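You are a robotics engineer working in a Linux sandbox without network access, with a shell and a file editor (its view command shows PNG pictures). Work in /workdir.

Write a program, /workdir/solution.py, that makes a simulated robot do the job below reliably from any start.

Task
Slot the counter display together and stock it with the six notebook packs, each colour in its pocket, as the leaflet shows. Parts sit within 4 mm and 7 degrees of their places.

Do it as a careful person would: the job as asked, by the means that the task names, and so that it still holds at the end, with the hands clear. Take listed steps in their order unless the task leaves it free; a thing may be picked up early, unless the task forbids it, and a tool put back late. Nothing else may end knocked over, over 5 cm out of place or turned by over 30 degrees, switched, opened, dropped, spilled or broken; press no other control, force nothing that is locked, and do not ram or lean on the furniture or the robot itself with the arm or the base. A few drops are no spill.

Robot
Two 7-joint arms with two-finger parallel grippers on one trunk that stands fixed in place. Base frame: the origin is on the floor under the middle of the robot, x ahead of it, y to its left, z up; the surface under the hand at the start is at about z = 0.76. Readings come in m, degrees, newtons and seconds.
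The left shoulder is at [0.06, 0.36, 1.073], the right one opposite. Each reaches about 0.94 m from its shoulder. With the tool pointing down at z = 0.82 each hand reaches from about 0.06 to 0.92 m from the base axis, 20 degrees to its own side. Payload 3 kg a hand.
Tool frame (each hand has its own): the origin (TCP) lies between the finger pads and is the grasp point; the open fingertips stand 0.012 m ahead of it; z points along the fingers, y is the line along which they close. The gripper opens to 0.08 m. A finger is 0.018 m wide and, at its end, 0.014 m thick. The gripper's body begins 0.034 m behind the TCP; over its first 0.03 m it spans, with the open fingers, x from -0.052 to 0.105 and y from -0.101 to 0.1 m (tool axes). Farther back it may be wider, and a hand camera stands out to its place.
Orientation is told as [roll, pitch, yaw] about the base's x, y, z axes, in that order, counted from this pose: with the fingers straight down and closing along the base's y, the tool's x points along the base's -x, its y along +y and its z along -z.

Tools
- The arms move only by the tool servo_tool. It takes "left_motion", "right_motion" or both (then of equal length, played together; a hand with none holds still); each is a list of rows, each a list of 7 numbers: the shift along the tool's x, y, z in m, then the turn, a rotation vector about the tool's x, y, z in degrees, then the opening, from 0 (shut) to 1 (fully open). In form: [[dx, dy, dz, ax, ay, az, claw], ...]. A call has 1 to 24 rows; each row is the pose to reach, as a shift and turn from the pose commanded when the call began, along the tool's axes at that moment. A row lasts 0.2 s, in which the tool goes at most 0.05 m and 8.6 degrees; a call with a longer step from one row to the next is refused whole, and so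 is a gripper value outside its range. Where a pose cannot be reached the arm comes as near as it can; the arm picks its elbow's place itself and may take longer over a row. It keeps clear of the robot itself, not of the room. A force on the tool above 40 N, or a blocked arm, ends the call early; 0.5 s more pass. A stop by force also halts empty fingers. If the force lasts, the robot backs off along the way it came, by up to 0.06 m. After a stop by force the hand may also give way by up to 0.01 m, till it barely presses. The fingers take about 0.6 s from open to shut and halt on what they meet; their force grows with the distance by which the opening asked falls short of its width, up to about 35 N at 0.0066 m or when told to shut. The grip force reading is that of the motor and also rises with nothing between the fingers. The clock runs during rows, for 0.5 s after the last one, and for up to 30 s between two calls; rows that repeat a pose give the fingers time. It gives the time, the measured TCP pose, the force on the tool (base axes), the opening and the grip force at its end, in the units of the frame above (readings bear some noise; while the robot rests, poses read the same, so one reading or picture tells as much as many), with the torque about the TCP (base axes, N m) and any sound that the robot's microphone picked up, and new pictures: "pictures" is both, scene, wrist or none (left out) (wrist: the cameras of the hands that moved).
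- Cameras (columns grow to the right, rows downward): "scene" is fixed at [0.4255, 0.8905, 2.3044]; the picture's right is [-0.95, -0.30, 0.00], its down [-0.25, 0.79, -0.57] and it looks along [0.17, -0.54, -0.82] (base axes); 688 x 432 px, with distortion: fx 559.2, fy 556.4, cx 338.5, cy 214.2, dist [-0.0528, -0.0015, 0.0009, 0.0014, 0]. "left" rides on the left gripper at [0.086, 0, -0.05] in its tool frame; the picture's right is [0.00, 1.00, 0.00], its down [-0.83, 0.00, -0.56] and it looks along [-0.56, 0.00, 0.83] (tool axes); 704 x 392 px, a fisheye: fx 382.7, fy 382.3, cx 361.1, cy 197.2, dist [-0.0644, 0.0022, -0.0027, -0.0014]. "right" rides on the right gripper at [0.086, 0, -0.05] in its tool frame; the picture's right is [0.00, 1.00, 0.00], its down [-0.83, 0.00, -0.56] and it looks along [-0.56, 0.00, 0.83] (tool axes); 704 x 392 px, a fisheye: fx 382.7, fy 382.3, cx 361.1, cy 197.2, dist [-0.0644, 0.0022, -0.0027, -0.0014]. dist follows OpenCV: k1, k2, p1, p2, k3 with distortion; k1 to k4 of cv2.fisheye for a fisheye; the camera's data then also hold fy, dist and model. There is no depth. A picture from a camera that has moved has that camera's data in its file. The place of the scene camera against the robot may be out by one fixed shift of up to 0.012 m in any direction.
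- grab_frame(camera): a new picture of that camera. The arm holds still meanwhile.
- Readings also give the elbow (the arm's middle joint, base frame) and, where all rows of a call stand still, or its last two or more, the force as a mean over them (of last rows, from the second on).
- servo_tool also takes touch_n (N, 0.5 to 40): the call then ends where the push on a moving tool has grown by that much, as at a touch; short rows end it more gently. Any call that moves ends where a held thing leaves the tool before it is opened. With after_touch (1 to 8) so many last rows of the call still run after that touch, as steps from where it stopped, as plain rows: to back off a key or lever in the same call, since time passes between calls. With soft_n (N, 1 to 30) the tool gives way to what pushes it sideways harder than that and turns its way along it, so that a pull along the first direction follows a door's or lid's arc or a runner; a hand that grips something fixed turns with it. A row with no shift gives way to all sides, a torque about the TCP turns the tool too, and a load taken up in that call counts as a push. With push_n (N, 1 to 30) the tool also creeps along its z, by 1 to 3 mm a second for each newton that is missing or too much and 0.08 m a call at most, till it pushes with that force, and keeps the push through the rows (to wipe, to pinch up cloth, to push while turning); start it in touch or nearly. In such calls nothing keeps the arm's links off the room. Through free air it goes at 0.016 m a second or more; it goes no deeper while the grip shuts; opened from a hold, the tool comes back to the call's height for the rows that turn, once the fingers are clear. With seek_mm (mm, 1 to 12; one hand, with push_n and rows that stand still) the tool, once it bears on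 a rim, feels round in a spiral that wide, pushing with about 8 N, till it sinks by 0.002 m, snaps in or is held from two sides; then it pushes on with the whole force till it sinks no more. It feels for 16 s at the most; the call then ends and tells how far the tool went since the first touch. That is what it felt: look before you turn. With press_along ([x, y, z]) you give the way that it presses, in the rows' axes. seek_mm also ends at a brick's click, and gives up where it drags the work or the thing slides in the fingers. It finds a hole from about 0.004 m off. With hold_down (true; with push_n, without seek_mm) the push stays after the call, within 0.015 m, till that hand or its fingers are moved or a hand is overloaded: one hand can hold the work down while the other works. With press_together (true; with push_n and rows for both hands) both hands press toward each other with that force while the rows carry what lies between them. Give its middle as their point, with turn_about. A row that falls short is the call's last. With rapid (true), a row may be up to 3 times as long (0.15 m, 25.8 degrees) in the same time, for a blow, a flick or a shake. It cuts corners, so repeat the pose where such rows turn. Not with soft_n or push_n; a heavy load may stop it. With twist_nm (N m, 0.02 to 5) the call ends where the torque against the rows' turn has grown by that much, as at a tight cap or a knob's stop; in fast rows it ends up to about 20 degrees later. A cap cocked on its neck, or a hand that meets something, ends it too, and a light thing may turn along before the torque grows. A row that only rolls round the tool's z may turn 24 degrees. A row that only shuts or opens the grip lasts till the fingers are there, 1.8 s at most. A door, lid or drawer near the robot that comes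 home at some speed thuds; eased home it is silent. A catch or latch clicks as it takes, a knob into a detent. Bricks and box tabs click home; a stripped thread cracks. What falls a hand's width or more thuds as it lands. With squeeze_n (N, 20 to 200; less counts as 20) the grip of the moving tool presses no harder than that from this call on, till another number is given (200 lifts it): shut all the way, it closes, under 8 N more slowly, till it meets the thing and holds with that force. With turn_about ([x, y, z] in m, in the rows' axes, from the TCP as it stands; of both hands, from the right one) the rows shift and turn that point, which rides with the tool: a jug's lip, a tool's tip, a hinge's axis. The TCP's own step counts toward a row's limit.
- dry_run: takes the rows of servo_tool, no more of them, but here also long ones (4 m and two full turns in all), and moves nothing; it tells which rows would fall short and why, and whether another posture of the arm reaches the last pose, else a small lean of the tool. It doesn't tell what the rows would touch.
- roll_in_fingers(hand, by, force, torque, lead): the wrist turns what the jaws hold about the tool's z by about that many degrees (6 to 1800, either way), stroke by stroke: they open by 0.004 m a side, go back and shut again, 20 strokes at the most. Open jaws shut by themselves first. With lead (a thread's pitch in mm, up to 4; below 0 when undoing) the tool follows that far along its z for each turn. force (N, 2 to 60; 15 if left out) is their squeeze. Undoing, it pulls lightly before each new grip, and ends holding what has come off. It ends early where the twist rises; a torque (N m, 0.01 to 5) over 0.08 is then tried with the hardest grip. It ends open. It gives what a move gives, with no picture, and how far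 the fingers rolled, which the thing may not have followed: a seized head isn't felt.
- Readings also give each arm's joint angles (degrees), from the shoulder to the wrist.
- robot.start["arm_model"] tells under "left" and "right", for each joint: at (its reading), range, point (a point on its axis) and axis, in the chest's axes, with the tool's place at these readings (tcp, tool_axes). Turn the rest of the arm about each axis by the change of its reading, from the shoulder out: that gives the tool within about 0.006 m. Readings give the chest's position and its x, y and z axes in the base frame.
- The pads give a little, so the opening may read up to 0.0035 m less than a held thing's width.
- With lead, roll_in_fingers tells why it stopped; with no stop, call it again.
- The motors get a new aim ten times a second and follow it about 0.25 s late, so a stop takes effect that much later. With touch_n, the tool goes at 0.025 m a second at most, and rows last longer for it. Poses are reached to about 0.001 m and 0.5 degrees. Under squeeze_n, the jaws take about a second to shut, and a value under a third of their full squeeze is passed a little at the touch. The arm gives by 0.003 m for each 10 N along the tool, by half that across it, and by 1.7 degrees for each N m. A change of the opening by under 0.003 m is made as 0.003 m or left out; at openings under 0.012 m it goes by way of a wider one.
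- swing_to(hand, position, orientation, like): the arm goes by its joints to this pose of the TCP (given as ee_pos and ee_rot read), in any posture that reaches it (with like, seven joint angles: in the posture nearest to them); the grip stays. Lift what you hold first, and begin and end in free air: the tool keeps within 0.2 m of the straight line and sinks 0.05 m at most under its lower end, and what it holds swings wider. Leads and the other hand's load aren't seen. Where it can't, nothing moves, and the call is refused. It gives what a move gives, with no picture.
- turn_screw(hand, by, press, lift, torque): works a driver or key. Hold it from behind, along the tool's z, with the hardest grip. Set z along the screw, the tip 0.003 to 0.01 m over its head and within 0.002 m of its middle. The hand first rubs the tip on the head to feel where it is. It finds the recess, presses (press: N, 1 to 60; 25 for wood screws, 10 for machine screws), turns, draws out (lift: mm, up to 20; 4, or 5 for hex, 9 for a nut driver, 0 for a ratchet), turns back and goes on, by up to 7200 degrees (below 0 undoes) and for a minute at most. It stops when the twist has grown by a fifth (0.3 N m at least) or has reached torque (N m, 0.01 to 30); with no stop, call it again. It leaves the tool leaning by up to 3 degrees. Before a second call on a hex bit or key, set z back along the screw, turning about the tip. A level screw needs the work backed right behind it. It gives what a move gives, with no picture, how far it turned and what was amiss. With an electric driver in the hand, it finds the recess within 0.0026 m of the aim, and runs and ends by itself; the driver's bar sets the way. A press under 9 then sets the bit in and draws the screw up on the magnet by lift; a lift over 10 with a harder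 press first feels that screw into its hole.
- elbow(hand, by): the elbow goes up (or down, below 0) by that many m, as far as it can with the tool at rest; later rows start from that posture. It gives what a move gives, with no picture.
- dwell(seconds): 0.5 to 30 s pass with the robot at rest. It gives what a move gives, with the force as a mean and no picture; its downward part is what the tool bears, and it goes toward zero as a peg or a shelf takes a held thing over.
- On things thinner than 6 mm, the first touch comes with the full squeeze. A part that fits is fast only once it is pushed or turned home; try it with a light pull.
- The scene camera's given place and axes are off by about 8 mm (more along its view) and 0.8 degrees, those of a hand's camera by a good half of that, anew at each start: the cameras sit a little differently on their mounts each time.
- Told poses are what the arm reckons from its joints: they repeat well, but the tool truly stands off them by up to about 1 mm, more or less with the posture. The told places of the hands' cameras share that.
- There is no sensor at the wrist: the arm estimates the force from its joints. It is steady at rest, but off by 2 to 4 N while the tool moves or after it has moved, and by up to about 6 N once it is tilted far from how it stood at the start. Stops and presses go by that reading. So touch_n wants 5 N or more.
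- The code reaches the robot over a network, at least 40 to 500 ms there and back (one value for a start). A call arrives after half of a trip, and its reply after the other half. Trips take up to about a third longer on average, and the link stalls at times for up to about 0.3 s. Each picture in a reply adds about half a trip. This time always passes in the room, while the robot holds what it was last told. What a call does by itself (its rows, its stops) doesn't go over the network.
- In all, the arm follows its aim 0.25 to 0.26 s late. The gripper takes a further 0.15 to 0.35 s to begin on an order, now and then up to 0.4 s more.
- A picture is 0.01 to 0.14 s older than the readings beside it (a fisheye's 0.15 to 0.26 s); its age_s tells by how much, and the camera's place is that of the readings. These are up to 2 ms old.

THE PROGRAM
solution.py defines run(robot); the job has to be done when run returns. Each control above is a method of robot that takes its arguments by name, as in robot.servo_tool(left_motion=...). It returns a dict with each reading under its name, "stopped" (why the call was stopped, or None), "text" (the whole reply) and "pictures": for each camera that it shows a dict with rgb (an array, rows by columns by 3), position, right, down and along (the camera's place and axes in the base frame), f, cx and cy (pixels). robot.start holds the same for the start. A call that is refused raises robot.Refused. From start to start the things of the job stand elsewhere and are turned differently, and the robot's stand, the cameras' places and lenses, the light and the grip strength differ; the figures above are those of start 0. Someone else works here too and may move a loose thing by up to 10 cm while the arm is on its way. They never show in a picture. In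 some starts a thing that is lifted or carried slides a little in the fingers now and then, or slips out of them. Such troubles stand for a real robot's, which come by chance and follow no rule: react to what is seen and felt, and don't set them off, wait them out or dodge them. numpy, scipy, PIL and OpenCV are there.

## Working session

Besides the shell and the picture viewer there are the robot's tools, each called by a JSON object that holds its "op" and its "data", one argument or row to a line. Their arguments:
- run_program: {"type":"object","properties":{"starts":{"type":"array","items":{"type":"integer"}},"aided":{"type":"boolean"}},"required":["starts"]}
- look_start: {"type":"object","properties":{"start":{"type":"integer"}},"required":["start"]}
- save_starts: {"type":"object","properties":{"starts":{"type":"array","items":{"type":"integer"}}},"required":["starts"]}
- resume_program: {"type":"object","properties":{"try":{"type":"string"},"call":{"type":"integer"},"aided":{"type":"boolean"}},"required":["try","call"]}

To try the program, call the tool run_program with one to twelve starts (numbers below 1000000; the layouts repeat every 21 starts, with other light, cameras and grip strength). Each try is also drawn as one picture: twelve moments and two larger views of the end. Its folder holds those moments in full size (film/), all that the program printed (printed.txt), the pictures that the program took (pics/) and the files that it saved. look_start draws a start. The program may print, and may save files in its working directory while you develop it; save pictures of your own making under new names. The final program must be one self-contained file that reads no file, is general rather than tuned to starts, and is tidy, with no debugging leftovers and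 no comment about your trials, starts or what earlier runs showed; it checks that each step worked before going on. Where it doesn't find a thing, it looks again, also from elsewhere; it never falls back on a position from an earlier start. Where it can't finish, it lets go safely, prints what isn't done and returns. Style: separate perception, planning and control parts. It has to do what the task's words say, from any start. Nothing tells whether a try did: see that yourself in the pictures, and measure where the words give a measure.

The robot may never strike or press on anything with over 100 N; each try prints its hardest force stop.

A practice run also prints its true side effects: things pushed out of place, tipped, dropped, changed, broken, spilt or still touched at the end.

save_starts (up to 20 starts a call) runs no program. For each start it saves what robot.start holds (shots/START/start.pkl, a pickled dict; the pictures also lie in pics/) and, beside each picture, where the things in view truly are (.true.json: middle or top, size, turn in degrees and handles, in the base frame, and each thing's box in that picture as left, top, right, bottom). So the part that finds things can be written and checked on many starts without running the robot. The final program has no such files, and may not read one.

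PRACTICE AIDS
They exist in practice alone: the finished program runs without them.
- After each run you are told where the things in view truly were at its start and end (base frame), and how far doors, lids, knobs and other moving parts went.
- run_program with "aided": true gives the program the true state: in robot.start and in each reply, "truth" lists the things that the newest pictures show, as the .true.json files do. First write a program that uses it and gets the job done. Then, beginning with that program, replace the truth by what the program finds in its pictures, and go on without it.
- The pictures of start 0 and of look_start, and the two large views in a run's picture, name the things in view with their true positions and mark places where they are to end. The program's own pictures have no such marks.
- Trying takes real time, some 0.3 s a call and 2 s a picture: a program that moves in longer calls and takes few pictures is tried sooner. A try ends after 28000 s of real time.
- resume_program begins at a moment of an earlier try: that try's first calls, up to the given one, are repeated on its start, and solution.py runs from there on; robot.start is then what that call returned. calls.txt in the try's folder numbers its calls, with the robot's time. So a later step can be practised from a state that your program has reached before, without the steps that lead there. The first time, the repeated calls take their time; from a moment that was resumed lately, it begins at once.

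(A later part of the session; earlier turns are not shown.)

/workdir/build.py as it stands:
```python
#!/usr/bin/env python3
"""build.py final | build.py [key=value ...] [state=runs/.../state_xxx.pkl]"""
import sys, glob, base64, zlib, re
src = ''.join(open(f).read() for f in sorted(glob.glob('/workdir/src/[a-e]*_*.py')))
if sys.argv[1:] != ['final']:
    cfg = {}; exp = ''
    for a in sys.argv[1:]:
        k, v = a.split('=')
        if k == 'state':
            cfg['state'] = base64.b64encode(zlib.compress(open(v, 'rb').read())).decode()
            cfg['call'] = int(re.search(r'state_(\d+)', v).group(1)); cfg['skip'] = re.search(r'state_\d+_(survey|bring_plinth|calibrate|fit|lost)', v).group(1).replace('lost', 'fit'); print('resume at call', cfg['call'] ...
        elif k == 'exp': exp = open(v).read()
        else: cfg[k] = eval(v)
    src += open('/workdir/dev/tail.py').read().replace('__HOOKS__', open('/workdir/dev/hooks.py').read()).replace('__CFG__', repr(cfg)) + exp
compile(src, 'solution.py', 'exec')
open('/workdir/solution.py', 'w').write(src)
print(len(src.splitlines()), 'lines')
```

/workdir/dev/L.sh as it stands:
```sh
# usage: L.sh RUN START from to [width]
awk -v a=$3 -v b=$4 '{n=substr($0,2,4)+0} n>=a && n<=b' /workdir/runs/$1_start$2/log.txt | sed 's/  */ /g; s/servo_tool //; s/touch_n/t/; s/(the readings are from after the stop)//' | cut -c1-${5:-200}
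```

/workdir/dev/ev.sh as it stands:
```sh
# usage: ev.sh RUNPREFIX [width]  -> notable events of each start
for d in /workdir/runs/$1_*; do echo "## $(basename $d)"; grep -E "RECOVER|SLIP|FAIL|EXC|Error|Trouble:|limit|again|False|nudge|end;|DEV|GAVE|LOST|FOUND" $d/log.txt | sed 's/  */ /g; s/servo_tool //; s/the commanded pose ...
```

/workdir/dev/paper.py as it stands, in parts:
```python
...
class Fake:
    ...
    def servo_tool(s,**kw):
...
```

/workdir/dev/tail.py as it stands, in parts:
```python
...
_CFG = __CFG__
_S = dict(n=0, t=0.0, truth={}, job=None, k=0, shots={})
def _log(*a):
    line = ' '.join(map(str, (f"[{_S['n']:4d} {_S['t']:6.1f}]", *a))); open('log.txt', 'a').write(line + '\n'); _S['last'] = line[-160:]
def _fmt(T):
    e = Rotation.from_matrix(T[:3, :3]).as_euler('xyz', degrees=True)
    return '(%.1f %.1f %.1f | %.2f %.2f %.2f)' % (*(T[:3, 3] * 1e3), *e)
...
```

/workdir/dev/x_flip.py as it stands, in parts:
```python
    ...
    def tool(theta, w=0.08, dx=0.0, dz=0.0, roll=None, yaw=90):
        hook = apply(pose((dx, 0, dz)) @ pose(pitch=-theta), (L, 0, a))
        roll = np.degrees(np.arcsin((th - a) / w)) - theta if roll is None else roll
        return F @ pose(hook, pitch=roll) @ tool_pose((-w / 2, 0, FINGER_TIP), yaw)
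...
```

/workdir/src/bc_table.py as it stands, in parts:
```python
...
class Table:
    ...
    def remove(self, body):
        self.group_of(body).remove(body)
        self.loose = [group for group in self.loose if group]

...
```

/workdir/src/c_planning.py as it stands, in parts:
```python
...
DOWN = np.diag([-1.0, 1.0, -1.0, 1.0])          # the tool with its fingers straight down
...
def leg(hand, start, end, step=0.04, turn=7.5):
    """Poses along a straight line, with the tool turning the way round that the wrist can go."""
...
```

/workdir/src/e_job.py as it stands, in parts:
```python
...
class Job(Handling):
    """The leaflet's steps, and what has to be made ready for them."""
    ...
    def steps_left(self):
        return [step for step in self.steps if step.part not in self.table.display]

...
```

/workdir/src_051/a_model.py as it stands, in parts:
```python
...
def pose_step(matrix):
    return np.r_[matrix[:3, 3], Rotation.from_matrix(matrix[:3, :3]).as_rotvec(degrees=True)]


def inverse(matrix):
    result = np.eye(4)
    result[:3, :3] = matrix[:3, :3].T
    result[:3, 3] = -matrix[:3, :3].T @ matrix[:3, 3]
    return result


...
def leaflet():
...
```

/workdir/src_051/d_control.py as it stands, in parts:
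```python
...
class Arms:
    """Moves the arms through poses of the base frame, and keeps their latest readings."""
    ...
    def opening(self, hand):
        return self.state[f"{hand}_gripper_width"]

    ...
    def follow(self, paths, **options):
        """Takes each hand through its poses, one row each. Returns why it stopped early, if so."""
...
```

```bash
cd /workdir && cat > dev/x_drop2.py <<'E'

_rng = np.random.default_rng(_CFG.get('seed', 0))
_ins, _trv = Job.insert, Arms.travel
def _drop_insert(s, hand, place):
    i = 20 - len(s.steps_left()) if len(s.steps) == 20 else [x.name + str(x.place[:3, 3]) for x in leaflet()].index(s.steps_left()[0].name + str(s.steps_left()[0].place[:3, 3]))
    if i in _CFG['drops']:
        _CFG['drops'].remove(i); _S['drop'] = hand
    return _ins(s, hand, place)
def _drop_travel(a, hand, path):
    if _S.get('drop') != hand: return _trv(a, hand, path)
    _S['drop'] = None
    xy = np.array([p[:2, 3] for p in path]); moving = np.flatnonzero(np.linalg.norm(xy - xy[0], axis=1) > 0.01)
    k = int(_rng.integers(max(0, moving[0] - 1) if len(moving) else 0, len(path) - 1))
    path = path[:a.ROWS]; k = min(k, len(path) - 1); path = path + path[-1:] * max(0, min(k + 5, 24) - len(path))
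    claw = a.claw[hand]; w = min(1, a.opening(hand) / 0.08 + 0.12)
    _log('TESTDROP', _S['job'].held[hand].part.name, 'row', k, 'of', len(path), _fmt(path[k] @ DOWN))
    motion = [[*pose_step(inverse(a.aim[hand]) @ p).tolist(), w if k - 1 <= j < k + 3 else claw] for j, p in enumerate(path)]
    a.robot.servo_tool(**{hand + '_motion': motion})
    a.state = a.robot.servo_tool(**{hand + '_motion': [[0, 0, 0, 0, 0, 0, claw]] * 3})
    a.aim[hand] = a.tool(hand)
    a.follow({hand: [a.aim[hand]]})
    return _trv(a, hand, leg(hand, a.aim[hand], path[-1]))
Job.insert, Arms.travel = _drop_insert, _drop_travel
E
python build.py goon=1 attempts=4 exp=dev/x_drop2.py seed=1 "drops=[1,3,4,9,17,18,19]"
```

```text
3152 lines
```

{"op": "run_program", "data": {
  "starts": [2],
  "aided": true
}}

```text
start 2: the program ran to its end; ended at 3740 s after 1776 calls; force stops 4, the hardest at 40 N; side effects: show wall1 on the floor; picture: runs/062_start2/film.png
truly, at the start (base frame, m): display plinth middle [0.783, -0.077, 0.773], turned 85.0 degrees; stepped side panel middle [0.766, 0.264, 0.842], turned -95.0 degrees; stepped side panel middle [0.805, 0.261, 0.842], turned -95.0 degrees; stepped side panel middle [0.845, 0.257, 0.842], turned -95.0 degrees; price board middle [0.606, 0.271, 0.788], turned -95.0 degrees; low cross board middle [0.685, 0.263, 0.803], turned -95.0 degrees; high cross board middle [0.725, 0.259, 0.818], turned -95.0 degrees; tall cross board middle [0.884, 0.244, 0.833], turned -95.0 degrees; low riser middle [0.442, 0.211, 0.775], turned 89.0 degrees; low riser middle [0.532, -0.013, 0.775], turned 137.0 degrees; tall riser middle [0.528, -0.176, 0.79], turned 6.0 degrees; tall riser middle [0.502, -0.308, 0.79],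 turned 87.0 degrees; blue notebook pack middle [0.71, -0.453, 0.839], turned -91.0 degrees; orange notebook pack middle [0.772, -0.324, 0.839], turned -91.0 degrees; red notebook pack middle [0.652, -0.322, 0.839], turned -91.0 degrees; green notebook pack middle [0.77, -0.454, 0.839], turned -91.0 degrees
truly, at the end (base frame, m): display plinth middle [0.524, -0.06, 0.773], turned -90.0 degrees; stepped side panel middle [0.513, 0.05, 0.844], turned 0.0 degrees; stepped side panel middle [0.513, -0.06, 0.845], turned 0.0 degrees; stepped side panel middle [0.514, -0.17, 0.844], turned 0.0 degrees; price board middle [0.456, -0.06, 0.809], turned -90.0 degrees; low cross board middle [0.24, -0.093, 0.04], turned 96.0 degrees; high cross board middle [0.532, -0.06, 0.839], turned -90.0 degrees; tall cross board middle [0.57, -0.059, 0.853], turned -90.0 degrees; low riser middle [0.504, -0.113, 0.801], turned -92.0 degrees; blue notebook pack middle [0.477, -0.006, 0.859], turned -90.0 degrees; orange notebook pack middle [0.466, -0.276, 0.834], turned 0.0 degrees; red notebook pack middle [0.514, -0.005, 0.889], turned -90.0 degrees; green notebook pack middle [0.514, -0.115, 0.889], turned -90.0 degrees; pink notebook pack middle [0.551, -0.006, 0.919], turned -90.0 degrees; purple notebook pack middle [0.552, -0.114, 0.919], turned -90.0 degrees; forked post middle [0.844, -0.178, 0.767], turned 11.0 degrees
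Trying again: the left hand has lost what it held.
Trying again: the left hand has lost what it held.
Trying again: the left hand has lost what it held.
Trying again: the low board is lost.
Trying again: the low board is lost.
Trying again: the low riser does not sit in its place.
Trying again: the low riser cannot be gripped where it is.
Trying again: the low riser cannot be gripped where it is.
Trying again: the right hand has lost what it held.
solution.py:3018: UserWarning: Gimbal lock detected. Setting third angle to zero since it is not possible to uniquely determine all angles.
  ctx = before(self, *a, **k) if before else None
Trying again: the orange pack does not go in.
Trying again: the orange pack does not go in.
Trying again: the orange pack does not go in.
Trying again: the right hand has lost what it held.
Trying again: the post cannot be gripped where it is.
Trying again: the post cannot be gripped where it is.
Trying again: the right hand has lost what it held.
Trying again: the post cannot be gripped where it is.
Trying again: the post cannot be gripped where it is.
Trying again: the left hand has lost what it held.
Trying again: the header does not sit in its place.
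Trying again: there is no room for the low riser.
The display is built and stocked.
[1767 3700.1] GAVE UP on header there is no room for the low riser
```

```bash
cd /workdir; sed -i 's/RECOVER|SLIP/TESTDROP|HANDOVER|RECOVER|SLIP/' dev/ev.sh; bash dev/ev.sh 062 200
```

```text
## 062_start2
[ 93 235.9] . {} STOP row 9 (left hand): the force on the tool passed its limit at l [0.3743 0.071 0.7855] F[-2.2, 1.0, -0.5] w0.0 r [ 0.5462 -0.1841 0.787 ] F[-0.6, -0.2, 1.4] w0.0
[ 110 283.4] . {} STOP row 12 (left hand): the force on the tool passed its limit a l [0.4161 0.0905 0.787 ] F[-2.2, 1.6, -1.5] w0.0 r [ 0.5117 -0.2037 0.7867] F[-1.1, -0.2, 1.2] w0.0
[ 125 327.0] . {} STOP row 9 (left hand): the force on the tool passed its limit at l [0.422 0.0711 0.7858] F[-0.5, 1.5, -1.1] w0.0 r [ 0.5074 -0.1865 0.7875] F[-2.8, 0.6, 0.6] w0.0
[ 140 367.8] . {} STOP row 10 (left hand): the force on the tool passed its limit a l [0.4453 0.076 0.7863] F[-1.1, 0.8, -0.8] w0.0 r [ 0.489 -0.1969 0.7874] F[-0.1, 0.0, -0.2] w0.0
[ 273 687.9] TESTDROP panel row 21 of 24 (695.0 79.8 1095.5 | -0.74 0.92 -40.37)
[ 276 695.6] Trouble: the left hand has lost what it held
[ 276 695.6] RECOVER
[ 276 695.6] SLIP/LOST panel (735.3 43.1 968.6 | 0.60 -0.90 139.70)
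[ 294 720.5] FOUND panel 4 (641.2 56.2 819.0 | -90.24 58.45 56.19) rel (-117.3 118.0 59.0 | -90.24 58.45 146.24) sup 0.87
[ 306 745.9] HANDOVER from right
[ 448 987.0] TESTDROP price board row 7 of 14 (493.8 159.0 960.0 | 0.02 -0.00 -92.48)
[ 451 992.5] Trouble: the left hand has lost what it held
[ 451 992.5] RECOVER
[ 451 992.5] SLIP/LOST price board (455.4 -58.7 874.5 | 0.10 0.10 -90.10)
[ 469 1019.8] FOUND price board 4 (495.4 102.5 811.3 | 0.80 -23.46 -92.38) rel (-163.1 -28.0 51.3 | 0.80 -23.46 -2.58) sup 0.85
[ 528 1105.3] TESTDROP low board row 11 of 16 (507.2 44.1 1020.0 | -0.00 -0.00 -90.35)
[ 531 1111.7] Trouble: the left hand has lost what it held
[ 531 1111.7] RECOVER
[ 531 1111.7] SLIP/LOST low board (493.0 -60.2 906.2 | 0.00 0.10 -89.90)
[ 551 1144.7] NOT FOUND low board 4 (493.0 -60.2 906.2 | 0.00 0.10 -89.90) rel (-0.0 -30.0 146.2 | -0.00 0.10 -0.16) sup 0.12
[ 557 1162.3] NOT FOUND low board 6 (493.0 -60.2 906.2 | 0.00 0.10 -89.90) rel (0.0 -29.8 146.2 | -0.00 0.10 -0.11) sup 0.12
[ 569 1192.2] NOT FOUND low board 6 (493.0 -60.2 906.2 | 0.00 0.10 -89.90) rel (-0.8 -30.3 146.2 | -0.00 0.10 -0.07) sup 0.12
[ 575 1211.0] NOT FOUND low board 8 (493.0 -60.2 906.2 | 0.00 0.10 -89.90) rel (-0.7 -30.6 146.2 | -0.00 0.10 -0.04) sup 0.14
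[ 587 1244.2] NOT FOUND low board 6 (493.0 -60.2 906.2 | 0.00 0.10 -89.90) rel (-0.3 -31.0 146.2 | -0.00 0.10 -0.18) sup 0.15
[ 594 1269.7] NOT FOUND low board 8 (493.0 -60.2 906.2 | 0.00 0.10 -89.90) rel (-0.3 -31.1 146.2 | -0.00 0.10 -0.12) sup 0.14
[ 607 1303.7] NOT FOUND low board 6 (493.0 -60.2 906.2 | 0.00 0.10 -89.90) rel (0.1 -30.5 146.2 | 0.00 0.10 -0.19) sup 0.13
[ 613 1325.2] NOT FOUND low board 8 (493.0 -60.2 906.2 | 0.00 0.10 -89.90) rel (0.1 -30.3 146.2 | 0.00 0.10 -0.17) sup 0.13
[ 613 1325.2] Trouble: the low board is lost
[ 613 1325.2] RECOVER
[ 630 1364.3] NOT FOUND low board 4 (493.0 -60.2 906.2 | 0.00 0.10 -89.90) rel (0.0 -30.1 146.2 | -0.00 0.10 -0.20) sup 0.14
[ 636 1382.9] NOT FOUND low board 6 (493.0 -60.2 906.2 | 0.00 0.10 -89.90) rel (-0.0 -29.6 146.2 | -0.00 0.10 -0.16) sup 0.14
[ 648 1416.5] NOT FOUND low board 6 (493.0 -60.2 906.2 | 0.00 0.10 -89.90) rel (-0.5 -30.8 146.2 | -0.00 0.10 -0.08) sup 0.11
[ 654 1436.4] NOT FOUND low board 8 (493.0 -60.2 906.2 | 0.00 0.10 -89.90) rel (-0.4 -30.9 146.2 | -0.00 0.10 -0.05) sup 0.14
[ 666 1470.5] NOT FOUND low board 6 (493.0 -60.2 906.2 | 0.00 0.10 -89.90) rel (-0.5 -31.1 146.2 | -0.00 0.10 -0.09) sup 0.16
[ 672 1489.8] NOT FOUND low board 8 (493.0 -60.2 906.2 | 0.00 0.10 -89.90) rel (-0.4 -30.7 146.2 | -0.00 0.10 -0.16) sup 0.14
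[ 685 1523.9] NOT FOUND low board 6 (493.0 -60.2 906.2 | 0.00 0.10 -89.90) rel (-0.1 -30.4 146.2 | 0.00 0.10 -0.19) sup 0.14
[ 691 1544.3] NOT FOUND low board 8 (493.0 -60.2 906.2 | 0.00 0.10 -89.90) rel (0.0 -30.3 146.2 | 0.00 0.10 -0.19) sup 0.12
[ 691 1544.3] Trouble: the low board is lost
[ 691 1544.3] RECOVER
[ 710 1589.9] NOT FOUND low board 4 (493.0 -60.2 906.2 | 0.00 0.10 -89.90) rel (-0.2 -30.0 146.2 | -0.00 0.10 -0.01) sup 0.12
[ 716 1606.8] NOT FOUND low board 6 (493.0 -60.2 906.2 | 0.00 0.10 -89.90) rel (-0.0 -29.6 146.2 | -0.00 0.10 -0.09) sup 0.13
[ 728 1638.6] NOT FOUND low board 6 (493.0 -60.2 906.2 | 0.00 0.10 -89.90) rel (-0.9 -30.5 146.2 | -0.00 0.10 -0.09) sup 0.12
[ 734 1657.9] NOT FOUND low board 8 (493.0 -60.2 906.2 | 0.00 0.10 -89.90) rel (-0.7 -30.7 146.2 | -0.00 0.10 -0.05) sup 0.13
[ 746 1690.2] NOT FOUND low board 6 (493.0 -60.2 906.2 | 0.00 0.10 -89.90) rel (-0.8 -31.1 146.2 | -0.00 0.10 -0.04) sup 0.14
[ 752 1709.7] NOT FOUND low board 8 (493.0 -60.2 906.2 | 0.00 0.10 -89.90) rel (-0.5 -30.7 146.2 | -0.00 0.10 -0.10) sup 0.14
[ 766 1745.0] NOT FOUND low board 6 (493.0 -60.2 906.2 | 0.00 0.10 -89.90) rel (0.0 -30.6 146.2 | 0.00 0.10 -0.15) sup 0.14
[ 773 1767.4] NOT FOUND low board 8 (493.0 -60.2 906.2 | 0.00 0.10 -89.90) rel (0.1 -30.4 146.2 | 0.00 0.10 -0.17) sup 0.12
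[ 773 1767.4] Trouble: the low board is lost
[ 773 1767.4] GAVE UP on low board the low board is lost
[ 924 2024.0] part low riser False (0.00 0.00 0.00 | 0.00 0.00 0.00) sup 0.25
[ 924 2024.0] SLIP/LOST low riser (513.7 -115.3 786.0 | 0.00 0.00 -89.83)
[ 925 2024.0] Trouble: the low riser does not sit in its place
[ 925 2024.0] RECOVER
[ 941 2052.1] FOUND low riser 4 (498.0 -114.9 783.7 | -1.69 1.05 -89.18) rel (55.2 -24.1 23.7 | -1.69 1.05 0.67) sup 0.89
[ 941 2052.1] nudge low riser (498.0 -114.9 783.7 | -1.69 1.05 -89.18)
[ 941 2052.1] nudge low riser (498.0 -114.9 783.7 | -1.69 1.05 -89.18)
[ 941 2052.1] Trouble: the low riser cannot be gripped where it is
[ 941 2052.1] RECOVER
[ 945 2065.6] nudge low riser (498.0 -114.9 783.7 | -1.69 1.05 -89.18)
[ 945 2065.6] nudge low riser (498.0 -114.9 783.7 | -1.69 1.05 -89.18)
[ 945 2065.6] Trouble: the low riser cannot be gripped where it is
[ 945 2065.6] RECOVER
[ 945 2065.6] nudge low riser (498.0 -114.9 783.7 | -1.69 1.05 -89.18)
[ 945 2065.6] nudge low riser (498.0 -114.9 783.7 | -1.69 1.05 -89.18)
[ 945 2065.6] Trouble: the low riser cannot be gripped where it is
[ 945 2065.6] GAVE UP on low riser the low riser cannot be gripped where it is
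[ 957 2099.3] TESTDROP tall riser row 15 of 20 (544.9 -39.6 998.0 | 0.00 0.00 97.62)
[ 960 2106.9] Trouble: the right hand has lost what it held
[ 960 2106.9] RECOVER
[ 960 2106.9] SLIP/LOST tall riser (547.9 -4.9 966.4 | -0.10 -0.10 -89.90)
[ 978 2132.1] NOT FOUND tall riser 4 (547.9 -4.9 966.4 | -0.10 -0.10 -89.90) rel (-54.5 26.1 206.4 | -0.10 -0.10 -0.10) sup 0.18
[ 984 2149.3] FOUND tall riser 6 (361.5 -102.9 775.0 | 90.00 -0.00 -75.43) rel (42.9 -160.7 15.0 | 90.00 0.00 14.45) sup 0.91
[1184 2520.2] Trouble: the orange pack does not go in
[1184 2520.2] RECOVER
[1274 2678.4] Trouble: the orange pack does not go in
[1274 2678.4] RECOVER
[1348 2798.0] Trouble: the orange pack does not go in
[1348 2798.0] RECOVER
[1424 2919.7] Trouble: the orange pack does not go in
[1424 2919.7] GAVE UP on orange pack the orange pack does not go in
[1575 3172.8] TESTDROP post row 0 of 11 (868.5 -339.4 1060.0 | -0.07 12.00 -167.55)
[1578 3177.7] Trouble: the right hand has lost what it held
[1578 3177.7] RECOVER
[1578 3177.7] SLIP/LOST post (594.7 -2.6 835.7 | -7.86 -7.89 -179.17)
[1595 3206.2] NOT FOUND post 4 (594.7 -2.6 835.7 | -7.86 -7.89 -179.17) rel (-57.4 72.1 75.7 | -7.86 -7.89 -89.43) sup 0.11
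[1602 3223.3] FOUND post 6 (880.8 -311.8 791.5 | 97.18 2.07 -168.06) rel (252.8 357.0 31.5 | 97.18 2.07 -78.27) sup 0.92
[1604 3235.4] nudge low riser (500.3 -112.9 784.4 | -1.29 -0.41 -89.10)
[1604 3235.4] nudge post (880.8 -311.8 791.5 | 97.18 2.07 -168.06)
[1615 3281.6] nudge post (883.9 -335.2 744.5 | 90.00 0.00 -168.86)
[1615 3281.6] Trouble: the post cannot be gripped where it is
[1615 3281.6] RECOVER
[1619 3300.3] nudge low riser (500.3 -112.9 784.4 | -1.29 -0.41 -89.10)
[1619 3300.3] nudge post (883.9 -335.2 744.5 | 90.00 0.00 -168.86)
[1619 3300.3] Trouble: the post cannot be gripped where it is
[1619 3300.3] RECOVER
[1621 3332.6] nudge low riser (500.3 -112.9 784.4 | -1.29 -0.41 -89.10)
[1621 3332.6] nudge post (883.9 -335.2 744.5 | 90.00 0.00 -168.86)
[1621 3332.6] Trouble: the post cannot be gripped where it is
[1621 3332.6] GAVE UP on post the post cannot be gripped where it is
[1637 3390.2] TESTDROP post row 1 of 11 (862.8 -387.6 1059.0 | -1.02 17.39 -169.44)
[1640 3395.0] Trouble: the right hand has lost what it held
[1640 3395.0] RECOVER
[1640 3395.0] SLIP/LOST post (594.9 -113.2 836.0 | -8.05 -7.82 -179.18)
[1659 3420.7] FOUND post 4 (796.3 -266.0 769.0 | -90.76 -45.38 179.95) rel (207.2 272.4 9.0 | -90.76 -45.38 -90.28) sup 0.85
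[1659 3420.7] nudge low riser (503.0 -113.2 784.3 | -1.29 -0.23 -91.96)
[1659 3420.7] nudge post (796.3 -266.0 769.0 | -90.76 -45.38 179.95)
[1659 3420.7] Trouble: the post cannot be gripped where it is
[1659 3420.7] RECOVER
[1663 3455.3] nudge low riser (503.0 -113.2 784.3 | -1.29 -0.23 -91.96)
[1663 3455.3] nudge post (796.3 -266.0 769.0 | -90.76 -45.38 179.95)
[1663 3455.3] Trouble: the post cannot be gripped where it is
[1663 3455.3] RECOVER
[1663 3455.3] nudge low riser (503.0 -113.2 784.3 | -1.29 -0.23 -91.96)
[1663 3455.3] nudge post (796.3 -266.0 769.0 | -90.76 -45.38 179.95)
[1663 3455.3] Trouble: the post cannot be gripped where it is
[1663 3455.3] GAVE UP on post the post cannot be gripped where it is
[1676 3509.3] TESTDROP header row 12 of 17 (608.4 13.5 1085.5 | -0.00 -0.00 -91.11)
[1679 3513.8] Trouble: the left hand has lost what it held
[1679 3513.8] RECOVER
[1679 3513.8] SLIP/LOST header (627.5 147.4 1038.5 | 0.00 0.10 -93.40)
[1697 3538.7] confirm low riser False (0.00 0.00 0.00 | 0.00 0.00 0.00) sup 0.00
[1697 3538.7] FOUND header 4 (619.0 173.7 784.8 | -91.17 0.44 -89.61) rel (-233.9 96.8 24.8 | -91.17 0.44 0.17) sup 0.97
[1708 3568.2] HANDOVER from left
[1740 3618.2] part header False (0.00 0.00 0.00 | 0.00 0.00 0.00) sup 0.15
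[1740 3618.2] SLIP/LOST header (598.1 -59.1 998.5 | -0.00 0.00 -89.74)
[1741 3618.2] Trouble: the header does not sit in its place
[1741 3618.2] RECOVER
[1757 3648.6] NOT FOUND header 4 (598.1 -59.1 998.5 | -0.00 0.00 -89.74) rel (-0.9 74.8 238.5 | -0.00 -0.00 0.01) sup 0.14
[1763 3665.7] FOUND header 6 (595.2 -58.3 780.3 | 1.34 0.29 -89.48) rel (-1.8 72.0 20.3 | 1.34 0.29 0.28) sup 0.91
[1763 3665.7] nudge low riser (502.9 -113.6 784.4 | -0.57 -0.13 -91.83)
[1763 3665.7] Trouble: there is no room for the low riser
[1763 3665.7] RECOVER
[1767 3700.1] nudge low riser (502.9 -113.6 784.4 | -0.57 -0.13 -91.83)
[1767 3700.1] Trouble: there is no room for the low riser
[1767 3700.1] GAVE UP on header there is no room for the low riser
[1776 3740.3] end; cpu 772
```

```bash
cd /workdir; bash dev/L.sh 062 2 20 190 230 | grep -v "^\[.*confirm .*riser\|unwind\|swing_to"; cat dev/lib.py; ls runs/062_start2/*.pkl | tr '\n' ' '
```

```text
[ 21 63.8] close_on tall riser right (0.0 0.0 32.0 | 0.00 0.00 0.00) tool (500.1 -308.9 792.0 | -0.00 -0.00 87.25) True w 0.0293
[ 21 63.8] lift tall riser right
[ 22 65.8] put_down tall riser (490.0 -327.3 760.0 | 0.00 0.00 0.00)
[ 24 74.9] . {'t': 8.0} STOP row 20 (right hand): touch r [ 0.4905 -0.3278 0.7922] F[-0.9, 1.1, 2.1] w0.0293
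[ 24 74.9] lower 37.0 left 2.6
[ 32 88.9] . {'t': 8.0} r [ 0.5262 -0.1751 0.7924] F[-0.4, -0.5, 0.3] w0.0409
[ 34 91.2] close_on tall riser right (0.0 0.0 32.0 | 0.00 0.00 0.00) tool (525.9 -175.2 792.0 | -0.00 -0.00 6.28) True w 0.0293
[ 34 91.2] lift tall riser right
[ 35 93.2] put_down tall riser (515.0 -427.3 760.0 | 0.00 0.00 0.00)
[ 37 100.7] . {'t': 8.0} r [ 0.5149 -0.4272 0.7926] F[-2.0, 0.6, 5.2] w0.0293
[ 37 100.7] lower 37.0 left 1.9
[ 47 120.9] . {'t': 8.0} l [ 0.5341 -0.0168 0.7888] F[-2.8, 0.6, -1.5] w0.0409
[ 49 123.2] close_on low riser left (0.0 0.0 29.0 | 0.00 0.00 0.00) tool (534.0 -16.6 789.0 | 0.00 -0.00 136.96) True w 0.029
[ 49 123.2] lift low riser left
[ 50 125.2] put_down low riser (515.0 347.7 760.0 | 0.00 0.00 90.00)
[ 54 140.9] . {'t': 8.0} l [0.5154 0.3481 0.789 ] F[-3.9, -0.1, 4.3] w0.029
[ 54 140.9] lower 37.0 left 1.4
[ 59 148.5] confirm plinth True (-1.96 -1.86 0.00 | 0.00 0.00 0.00) sup 0.99
[ 59 148.5] drag plinth right 20 (702.3 -73.1 798.0 | 0.00 0.00 90.00) (377.2 -54.3 798.0 | 0.00 0.00 90.00)
[ 65 166.0] . {'t': 6} STOP row 12 (right hand): touch r [ 0.7026 -0.073 0.7984] F[0.0, 0.3, 1.2] w0.0
[ 65 166.0] lower 16.0 left 7.9
[ 66 171.0] . {'push_n': 16, 'press_along': [-0.0, 0.001745328365898309, 0.9999984769132877]} r [ 0.3817 -0.0527 0.7983] F[7.3, -0.2, 19.8] w0.0
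[ 66 171.0] expected (460.8 -57.4 760.0 | 0.00 0.00 85.44)
[ 70 177.2] dragged to (461.5 -55.4 760.0 | 0.00 0.00 86.50)
[ 70 177.2] turn from (461.5 -55.4 760.0 | 0.00 0.00 86.50)
[ 75 190.9] . {'t': 8.0} r [ 0.4913 -0.3273 0.7929] F[0.4, -0.5, 2.3] w0.0409
[ 77 193.5] close_on tall riser right (0.0 0.0 32.0 | 0.00 0.00 0.00) tool (491.0 -327.6 792.0 | -0.00 0.00 0.07) True w 0.0295
[ 77 193.5] lift tall riser right
[ 78 195.5] put_down tall riser (390.0 -427.3 760.0 | 0.00 0.00 90.00)
[ 80 204.2] . {'t': 8.0} STOP row 20 (right hand): touch r [ 0.3907 -0.4272 0.7919] F[-0.8, 0.6, 1.5] w0.0293
[ 80 204.2] lower 37.0 left 1.0
[ 92 233.6] . {'t': 10} l [0.3506 0.0619 0.7861] F[-1.7, 0.7, -1.0] w0.0 r [ 0.5663 -0.172 0.7862] F[-1.1, -0.2, 1.8] w0.0
[ 92 233.6] two hands 10 Q [45.3, 16.6, 0.3, 151.8, 0.0, 11.4, 12.0] [64.8, 38.5, -41.1, 124.6, 47.3, 34.0, -188.1] F [-1.7 0.7 -1. ] [-1.1 -0.2 1.8] miss 0.5 0.4
[ 93 235.9] . {} STOP row 9 (left hand): the force on the tool passed its limit at l [0.3743 0.071 0.7855] F[-2.2, 1.0, -0.5] w0.0 r [ 0.5462 -0.1841 0.787 ] F[-0.6, -0.2, 1.4] w0.0
[ 93 235.9] two hands 33 Q [41.0, 17.6, 1.2, 149.6, -1.9, 13.1, 3.3] [66.3, 36.0, -41.8, 129.4, 48.8, 31.4, -182.9] F [-2.2 1. -0.5] [-0.6 -0.2 1.4] miss 181.9 154.0
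[ 93 235.9] expected (475.0 -60.0 760.0 | -0.00 0.00 12.48)
[ 94 237.2] two hands 3 Q [40.2, 4.7, 2.2, 151.4, -0.6, 24.1, 2.3] [75.6, 27.2, -53.5, 132.2, 38.0, 36.7, -175.7] F [-1.7 1.2 -1.6] [-1.2 0.8 -0.2] miss 1.1 1.0
[ 100 250.5] turned True (460.2 -56.3 760.0 | 0.00 0.00 78.80)
[ 100 250.5] turn from (460.2 -56.3 760.0 | 0.00 0.00 78.80)
[ 109 280.4] . {'t': 10} l [0.3657 0.0743 0.7861] F[-1.7, 1.4, -0.7] w0.0 r [ 0.5479 -0.1855 0.7856] F[-0.9, 1.5, 0.6] w0.0
[ 109 280.4] two hands 10 Q [50.3, 16.9, -5.6, 151.2, 8.5, 12.0, -4.5] [64.3, 35.6, -40.1, 129.1, 46.8, 31.1, -181.3] F [-1.7 1.4 -0.7] [-0.9 1.5 0.6] miss 0.3 0.6
[ 110 283.4] . {} STOP row 12 (left hand): the force on the tool passed its limit a l [0.4161 0.0905 0.787 ] F[-2.2, 1.6, -1.5] w0.0 r [ 0.5117 -0.2037 0.7867] F[-1.1, -0.2, 1.2] w0.0
[ 110 283.4] two hands 30 Q [41.4, 19.2, -3.5, 145.9, 4.3, 15.1, -22.2] [69.2, 32.5, -43.2, 136.6, 50.7, 27.8, -169.8] F [-2.2 1.6 -1.5] [-1.1 -0.2 1.2] miss 138.5 117.8
[ 110 283.4] expected (475.0 -60.0 760.0 | 0.00 0.00 13.00)
[ 111 284.5] two hands 3 Q [42.4, 7.2, -5.1, 147.6, 1.4, 25.4, -20.0] [81.7, 22.8, -58.6, 139.8, 36.4, 33.1, -159.8] F [-2.5 2.3 -1.1] [-0.1 0.9 -0.5] miss 1.1 0.9
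[ 115 295.9] turned True (463.0 -57.9 760.0 | 0.00 0.00 62.75)
[ 115 295.9] turn from (463.0 -57.9 760.0 | 0.00 0.00 62.75)
[ 124 324.8] . {'t': 10} l [0.4024 0.069 0.7859] F[-1.2, 1.6, -0.7] w0.0 r [ 0.5234 -0.1843 0.7866] F[-0.6, -0.8, 0.2] w0.0
[ 124 324.8] two hands 10 Q [46.9, 19.7, -5.2, 145.5, 7.1, 15.0, 8.0] [63.9, 31.5, -37.7, 133.9, 44.2, 27.4, -163.1] F [-1.2 1.6 -0.7] [-0.6 -0.8 0.2] miss 0.6 0.7
[ 125 327.0] . {} STOP row 9 (left hand): the force on the tool passed its limit at l [0.422 0.0711 0.7858] F[-0.5, 1.5, -1.1] w0.0 r [ 0.5074 -0.1865 0.7875] F[-2.8, 0.6, 0.6] w0.0
[ 125 327.0] two hands 32 Q [44.2, 21.0, -4.6, 142.7, 5.4, 16.9, 2.0] [66.7, 30.3, -39.2, 136.7, 46.0, 26.2, -158.5] F [-0.5 1.5 -1.1] [-2.8 0.6 0.6] miss 155.8 134.7
[ 125 327.0] expected (475.0 -60.0 760.0 | -0.00 0.00 -7.97)
[ 126 328.2] two hands 3 Q [45.5, 9.5, -6.6, 144.3, 2.2, 26.6, 4.4] [78.8, 19.9, -54.2, 140.1, 31.5, 31.8, -148.3] F [-2.3 1.8 -1.1] [-0.9 0.1 -0.3] miss 0.6 0.7
[ 130 339.2] turned True (460.9 -57.4 760.0 | 0.00 0.00 56.49)
[ 130 339.2] turn from (460.9 -57.4 760.0 | 0.00 0.00 56.49)
[ 139 365.3] . {'t': 10} l [0.4152 0.0747 0.7859] F[-2.3, 1.8, -0.1] w0.0 r [ 0.5128 -0.1939 0.7858] F[-0.9, 1.1, 0.5] w0.0
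[ 139 365.3] two hands 10 Q [47.2, 20.3, -6.8, 144.4, 9.2, 15.7, -1.4] [144.1, -37.1, -130.9, 134.9, -57.7, 32.5, -116.7] F [-2.3 1.8 -0.1] [-0.9 1.1 0.5] miss 0.4 0.5
[ 140 367.8] . {} STOP row 10 (left hand): the force on the tool passed its limit a l [0.4453 0.076 0.7863] F[-1.1, 0.8, -0.8] w0.0 r [ 0.489 -0.1969 0.7874] F[-0.1, 0.0, -0.2] w0.0
[ 140 367.8] two hands 30 Q [42.7, 22.4, -5.3, 139.8, 6.5, 18.4, -11.3] [141.3, -35.5, -128.8, 138.9, -60.4, 31.5, -103.5] F [-1.1 0.8 -0.8] [-0.1 0. -0.2] miss 134.7 119.1
[ 140 367.8] expected (475.0 -60.0 760.0 | -0.00 0.00 -8.30)
[ 141 369.0] two hands 3 Q [44.0, 11.3, -7.3, 141.4, 3.1, 27.9, -8.8] [127.9, -25.9, -112.2, 142.7, -45.0, 35.1, -113.7] F [-1.3 0.4 -1.4] [ 0. -0.3 0. ] miss 0.4 0.3
[ 146 381.2] turned True (461.9 -58.8 760.0 | 0.00 0.00 46.84)
[ 146 381.2] turn from (461.9 -58.8 760.0 | 0.00 0.00 46.84)
[ 155 407.7] . {'t': 10} l [0.4495 0.1047 0.7861] F[-1.6, 0.0, -1.9] w0.0 r [ 0.4733 -0.22 0.7862] F[-0.6, -0.2, 0.6] w0.0
[ 155 407.7] two hands 10 Q [36.3, 21.1, -2.5, 142.5, 3.4, 16.6, 107.5] [141.9, -30.3, -132.7, 143.4, -57.1, 26.2, -107.6] F [-1.6 0. -1.9] [-0.6 -0.2 0.6] miss 0.8 0.5
[ 157 414.2] two hands 27 Q [24.7, 38.8, 5.4, 108.0, -5.8, 33.5, 53.7] [142.4, -25.9, -123.7, 157.0, -70.1, 22.7, -25.5] F [-2.1 0.6 -0.9] [-0.1 -0.8 0.7] miss 0.7 0.6
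[ 157 414.2] expected (475.0 -60.0 760.0 | -0.00 0.00 -10.18)
[ 158 415.4] two hands 3 Q [24.1, 30.7, 6.1, 109.3, -4.7, 40.3, 53.1] [107.1, -24.8, -84.5, 161.9, -52.3, 31.8, -39.0] F [-2. 0.6 -2.2] [-0.4 0.3 0.3] miss 1.1 0.7
[ 161 421.2] turned True (470.2 -57.8 760.0 | -0.00 0.00 -9.40)
[ 161 421.2] turn from (470.2 -57.8 760.0 | -0.00 0.00 -9.40)
[ 170 452.6] . {'t': 10} l [0.3273 0.0368 0.7856] F[-1.6, -0.6, 0.1] w0.0 r [ 0.6062 -0.1513 0.7863] F[-0.5, 0.2, 1.0] w0.0
[ 170 452.6] two hands 10 Q [52.1, 17.0, -1.3, 151.0, 1.1, 12.2, 10.3] [34.8, 34.2, -13.1, 118.1, 15.1, 29.2, 20.2] F [-1.6 -0.6 0.1] [-0.5 0.2 1. ] miss 0.5 0.6
[ 172 460.8] two hands 35 Q [13.0, 29.4, 13.5, 127.5, -15.9, 24.7, -78.0] [55.4, 15.9, -25.3, 156.2, 35.1, 11.4, 83.4] F [-2.4 1.1 -1.2] [0.1 0.9 0.6] miss 0.4 0.8
[ 172 460.8] expected (475.0 -60.0 760.0 | -0.00 -0.00 -87.22)
[ 173 461.9] two hands 3 Q [11.4, 19.6, 16.1, 129.1, -10.0, 32.4, -82.1] [70.7, -2.2, -49.8, 160.0, -5.5, 21.4, 113.0] F [-1.1 1.4 -2.5] [-0.9 0.7 0. ] miss 0.7 0.7
[ 176 468.1] turned True (476.7 -59.6 760.0 | -0.00 -0.00 -86.90)
[ 176 468.1] turn from (476.7 -59.6 760.0 | -0.00 -0.00 -86.90)
[ 185 497.6] . {'t': 10} l [0.4688 0.0899 0.7864] F[0.3, 1.1, -1.8] w0.0 r [ 0.4848 -0.2094 0.7856] F[-0.5, 0.3, 0.3] w0.0
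[ 185 497.6] two hands 10 Q [54.4, 24.8, -17.7, 137.2, 21.9, 20.3, -69.4] [52.8, 23.2, -27.3, 143.6, 33.8, 18.6, -98.0] F [ 0.3 1.1 -1.8] [-0.5 0.3 0.3] miss 0.5 0.4
[ 186 501.1] two hands 15 Q [49.7, 30.1, -18.1, 127.5, 21.2, 25.2, -75.4] [50.7, 27.7, -28.7, 135.7, 34.1, 23.3, -97.3] F [-2.8 0.4 -0.6] [-0.3 0.2 -0.1] miss 0.3 0.5
[ 186 501.1] expected (530.0 -60.0 760.0 | -0.00 -0.00 -90.00)
[ 187 502.3] two hands 3 Q [53.0, 20.2, -22.8, 129.4, 14.0, 32.6, -70.3] [57.9, 16.8, -38.6, 138.4, 20.7, 30.1, -87.7] F [-2. 2.1 0. ] [-0.3 0.8 0.5] miss 0.6 0.7
import sys, pickle, time, glob
import numpy as np
np.set_printoptions(precision=4,suppress=True,linewidth=200)
src="".join(open(f).read() for f in sorted(glob.glob("/workdir/src/[a-e]*_*.py")))
exec(compile(src,'solution','exec'))
def mkview(p,mount=np.eye(4)):
    T=np.eye(4); T[:3,3],T[:3,:3]=p['ee']; far=pose((0,0,5))
    h=p['hand']; o='left' if h=='right' else 'right'
    return View(p,h,mount,{h:T,o:far},{h:p['width'],o:0.08})
def overlay(view,bodies,scene,sc=2,crop=None,match=True):
    im=cv2.resize(np.ascontiguousarray(view.rgb[:,:,::-1]),None,fx=sc,fy=sc,interpolation=cv2.INTER_CUBIC)
    for l in outlines([view],bodies,scene,2000):
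        px=view.project(l.points); ok=l.borne_out()
        for (u,v),o in zip(px,ok):
            cv2.circle(im,(int(((u+.5)*sc-.5)*16),int(((v+.5)*sc-.5)*16)),14,(0,255,0) if o else (255,0,255),-1,cv2.LINE_AA,4)
    return np.ascontiguousarray(im[::-1,::-1])
def mosaic(ims,nc,fn='/workdir/v/a.png'):
    ims=list(ims)
    while len(ims)%nc: ims.append(ims[0]*0)
    cv2.imwrite(fn,np.vstack([np.hstack(ims[i:i+nc]) for i in range(0,len(ims),nc)]))
def at(kind,contents,place):
    g=loaded(kind,contents); place_bodies(g,place); return g
import json, os
_CAM=np.eye(4); _CAM[:3,:3]=np.array([[0,1,0],[-0.829,0,-0.559],[-0.559,0,0.829]]).T; _CAM[:3,3]=[0.086,0,-0.05]; _CAM=rigid(_CAM)
class _U(pickle.Unpickler):
    def persistent_load(s,i): return SHAPES[i[1:]] if i[0]=='S' else None if i=='R' else globals()[i[1:]]
def rundir(run): return sorted(glob.glob(f'/workdir/runs/{run}*'))[0]
def load_state(run,call):
    fs=sorted(glob.glob(rundir(run)+'/state_*.pkl')); f=[x for x in fs if int(os.path.basename(x)[6:10])<=call][-1]
    return _U(open(f,'rb')).load()
def picfile(run,call):
    d=rundir(run)
    files=sorted((f for f in glob.glob(d+'/pics/*.png') if not os.path.basename(f).startswith('000_')),key=lambda f:int(os.path.basename(f).split('_')[0]))
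    grabs=[int(l.split()[0]) for l in open(d+'/calls.txt') if 'grab_frame' in l]
    n=min(len(files),len(grabs))
    return files[-n:][int(np.argmin([abs(g-call) for g in grabs[-n:]]))]
def view_of(run,call,mounts,width=0.08):
    f=picfile(run,call); p=json.load(open(f[:-4]+'.json')); p['rgb']=cv2.imread(f)[:,:,::-1].copy()
    h='left' if 'left' in os.path.basename(f) else 'right'; T=np.eye(4); T[:3,:3]=np.array([p['right'],p['down'],p['along']]).T; T[:3,3]=p['position']
    return View(p,h,mounts[h],{h:rigid(T)@inverse(_CAM),OTHER[h]:pose((0,0,5))},{h:width,OTHER[h]:0.08})
def fmt(T):
    e=Rotation.from_matrix(T[:3,:3]).as_euler('xyz',degrees=True); return '(%.1f %.1f %.1f | %.2f %.2f %.2f)'%(*(T[:3,3]*1e3),*e)
def dd(a,b):
    s=pose_step(inverse(a)@b); return '(%.2f %.2f %.2f | %.2f %.2f %.2f)'%(*(s[:3]*1e3),*s[3:])
def grabs(run,a,b): return [int(l.split()[0]) for l in open(rundir(run)+'/calls.txt') if 'grab_frame' in l and a<int(l.split()[0])<=b]
def stages(run): return [(int(os.path.basename(f)[6:10]),os.path.basename(f)[11:-4]) for f in sorted(glob.glob(rundir(run)+'/state_*.pkl'))]
runs/062_start2/state_0000_survey.pkl runs/062_start2/state_0014_bring_plinth.pkl runs/062_start2/state_0206_calibrate.pkl runs/062_start2/state_0226_fit_panel.pkl runs/062_start2/state_0262_fit_panel.pkl runs/062_start2/state_0294_fit_panel.pkl runs/062_start2/state_0294_lost.pkl runs/062_start2/state_0371_fit_panel.pkl runs/062_start2/state_0437_fit_price_board.pkl runs/062_start2/state_0469_fit_price_board.pkl runs/062_start2/state_0469_lost.pkl runs/062_start2/state_0516_fit_low_board.pkl runs/062_start2/state_0551_lost.pkl runs/062_start2/state_0557_lost.pkl runs/062_start2/state_0569_lost.pkl runs/062_start2/state_0575_lost.pkl runs/062_start2/state_0587_lost.pkl runs/062_start2/state_0594_lost.pkl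 runs/062_start2/state_0607_lost.pkl runs/062_start2/state_0613_lost.pkl runs/062_start2/state_0630_lost.pkl runs/062_start2/state_0636_lost.pkl runs/062_start2/state_0648_lost.pkl runs/062_start2/state_0654_lost.pkl runs/062_start2/state_0666_lost.pkl runs/062_start2/state_0672_lost.pkl runs/062_start2/state_0685_lost.pkl runs/062_start2/state_0691_lost.pkl runs/062_start2/state_0710_lost.pkl runs/062_start2/state_0716_lost.pkl runs/062_start2/state_0728_lost.pkl runs/062_start2/state_0734_lost.pkl runs/062_start2/state_0746_lost.pkl runs/062_start2/state_0752_lost.pkl runs/062_start2/state_0766_lost.pkl runs/062_start2/state_0773_lost.pkl runs/062_start2/state_0780_fit_high_board.pkl runs/062_start2/state_0811_fit_tall_board.pkl runs/062_start2/state_0859_fit_low_riser.pkl runs/062_start2/state_0888_fit_low_riser.pkl runs/062_start2/state_0941_fit_low_riser.pkl runs/062_start2/state_0941_lost.pkl runs/062_start2/state_0945_fit_low_riser.pkl runs/062_start2/state_0948_fit_tall_riser.pkl runs/062_start2/state_0978_lost.pkl runs/062_start2/state_0984_fit_tall_riser.pkl runs/062_start2/state_0984_lost.pkl runs/062_start2/state_1028_fit_tall_riser.pkl runs/062_start2/state_1061_fit_blue_pack.pkl runs/062_start2/state_1098_fit_orange_pack.pkl runs/062_start2/state_1185_fit_orange_pack.pkl runs/062_start2/state_1276_fit_orange_pack.pkl runs/062_start2/state_1350_fit_orange_pack.pkl runs/062_start2/state_1434_fit_red_pack.pkl runs/062_start2/state_1473_fit_green_pack.pkl runs/062_start2/state_1503_fit_pink_pack.pkl runs/062_start2/state_1534_fit_purple_pack.pkl runs/062_start2/state_1564_fit_post.pkl runs/062_start2/state_1595_lost.pkl runs/062_start2/state_1602_fit_post.pkl runs/062_start2/state_1602_lost.pkl runs/062_start2/state_1619_fit_post.pkl runs/062_start2/state_1621_fit_post.pkl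 runs/062_start2/state_1625_fit_post.pkl runs/062_start2/state_1659_fit_post.pkl runs/062_start2/state_1659_lost.pkl runs/062_start2/state_1663_fit_post.pkl runs/062_start2/state_1666_fit_header.pkl runs/062_start2/state_1697_fit_header.pkl runs/062_start2/state_1697_lost.pkl runs/062_start2/state_1757_lost.pkl runs/062_start2/state_1763_fit_header.pkl runs/062_start2/state_1763_lost.pkl runs/062_start2/state_1767_fit_header.pkl 
```

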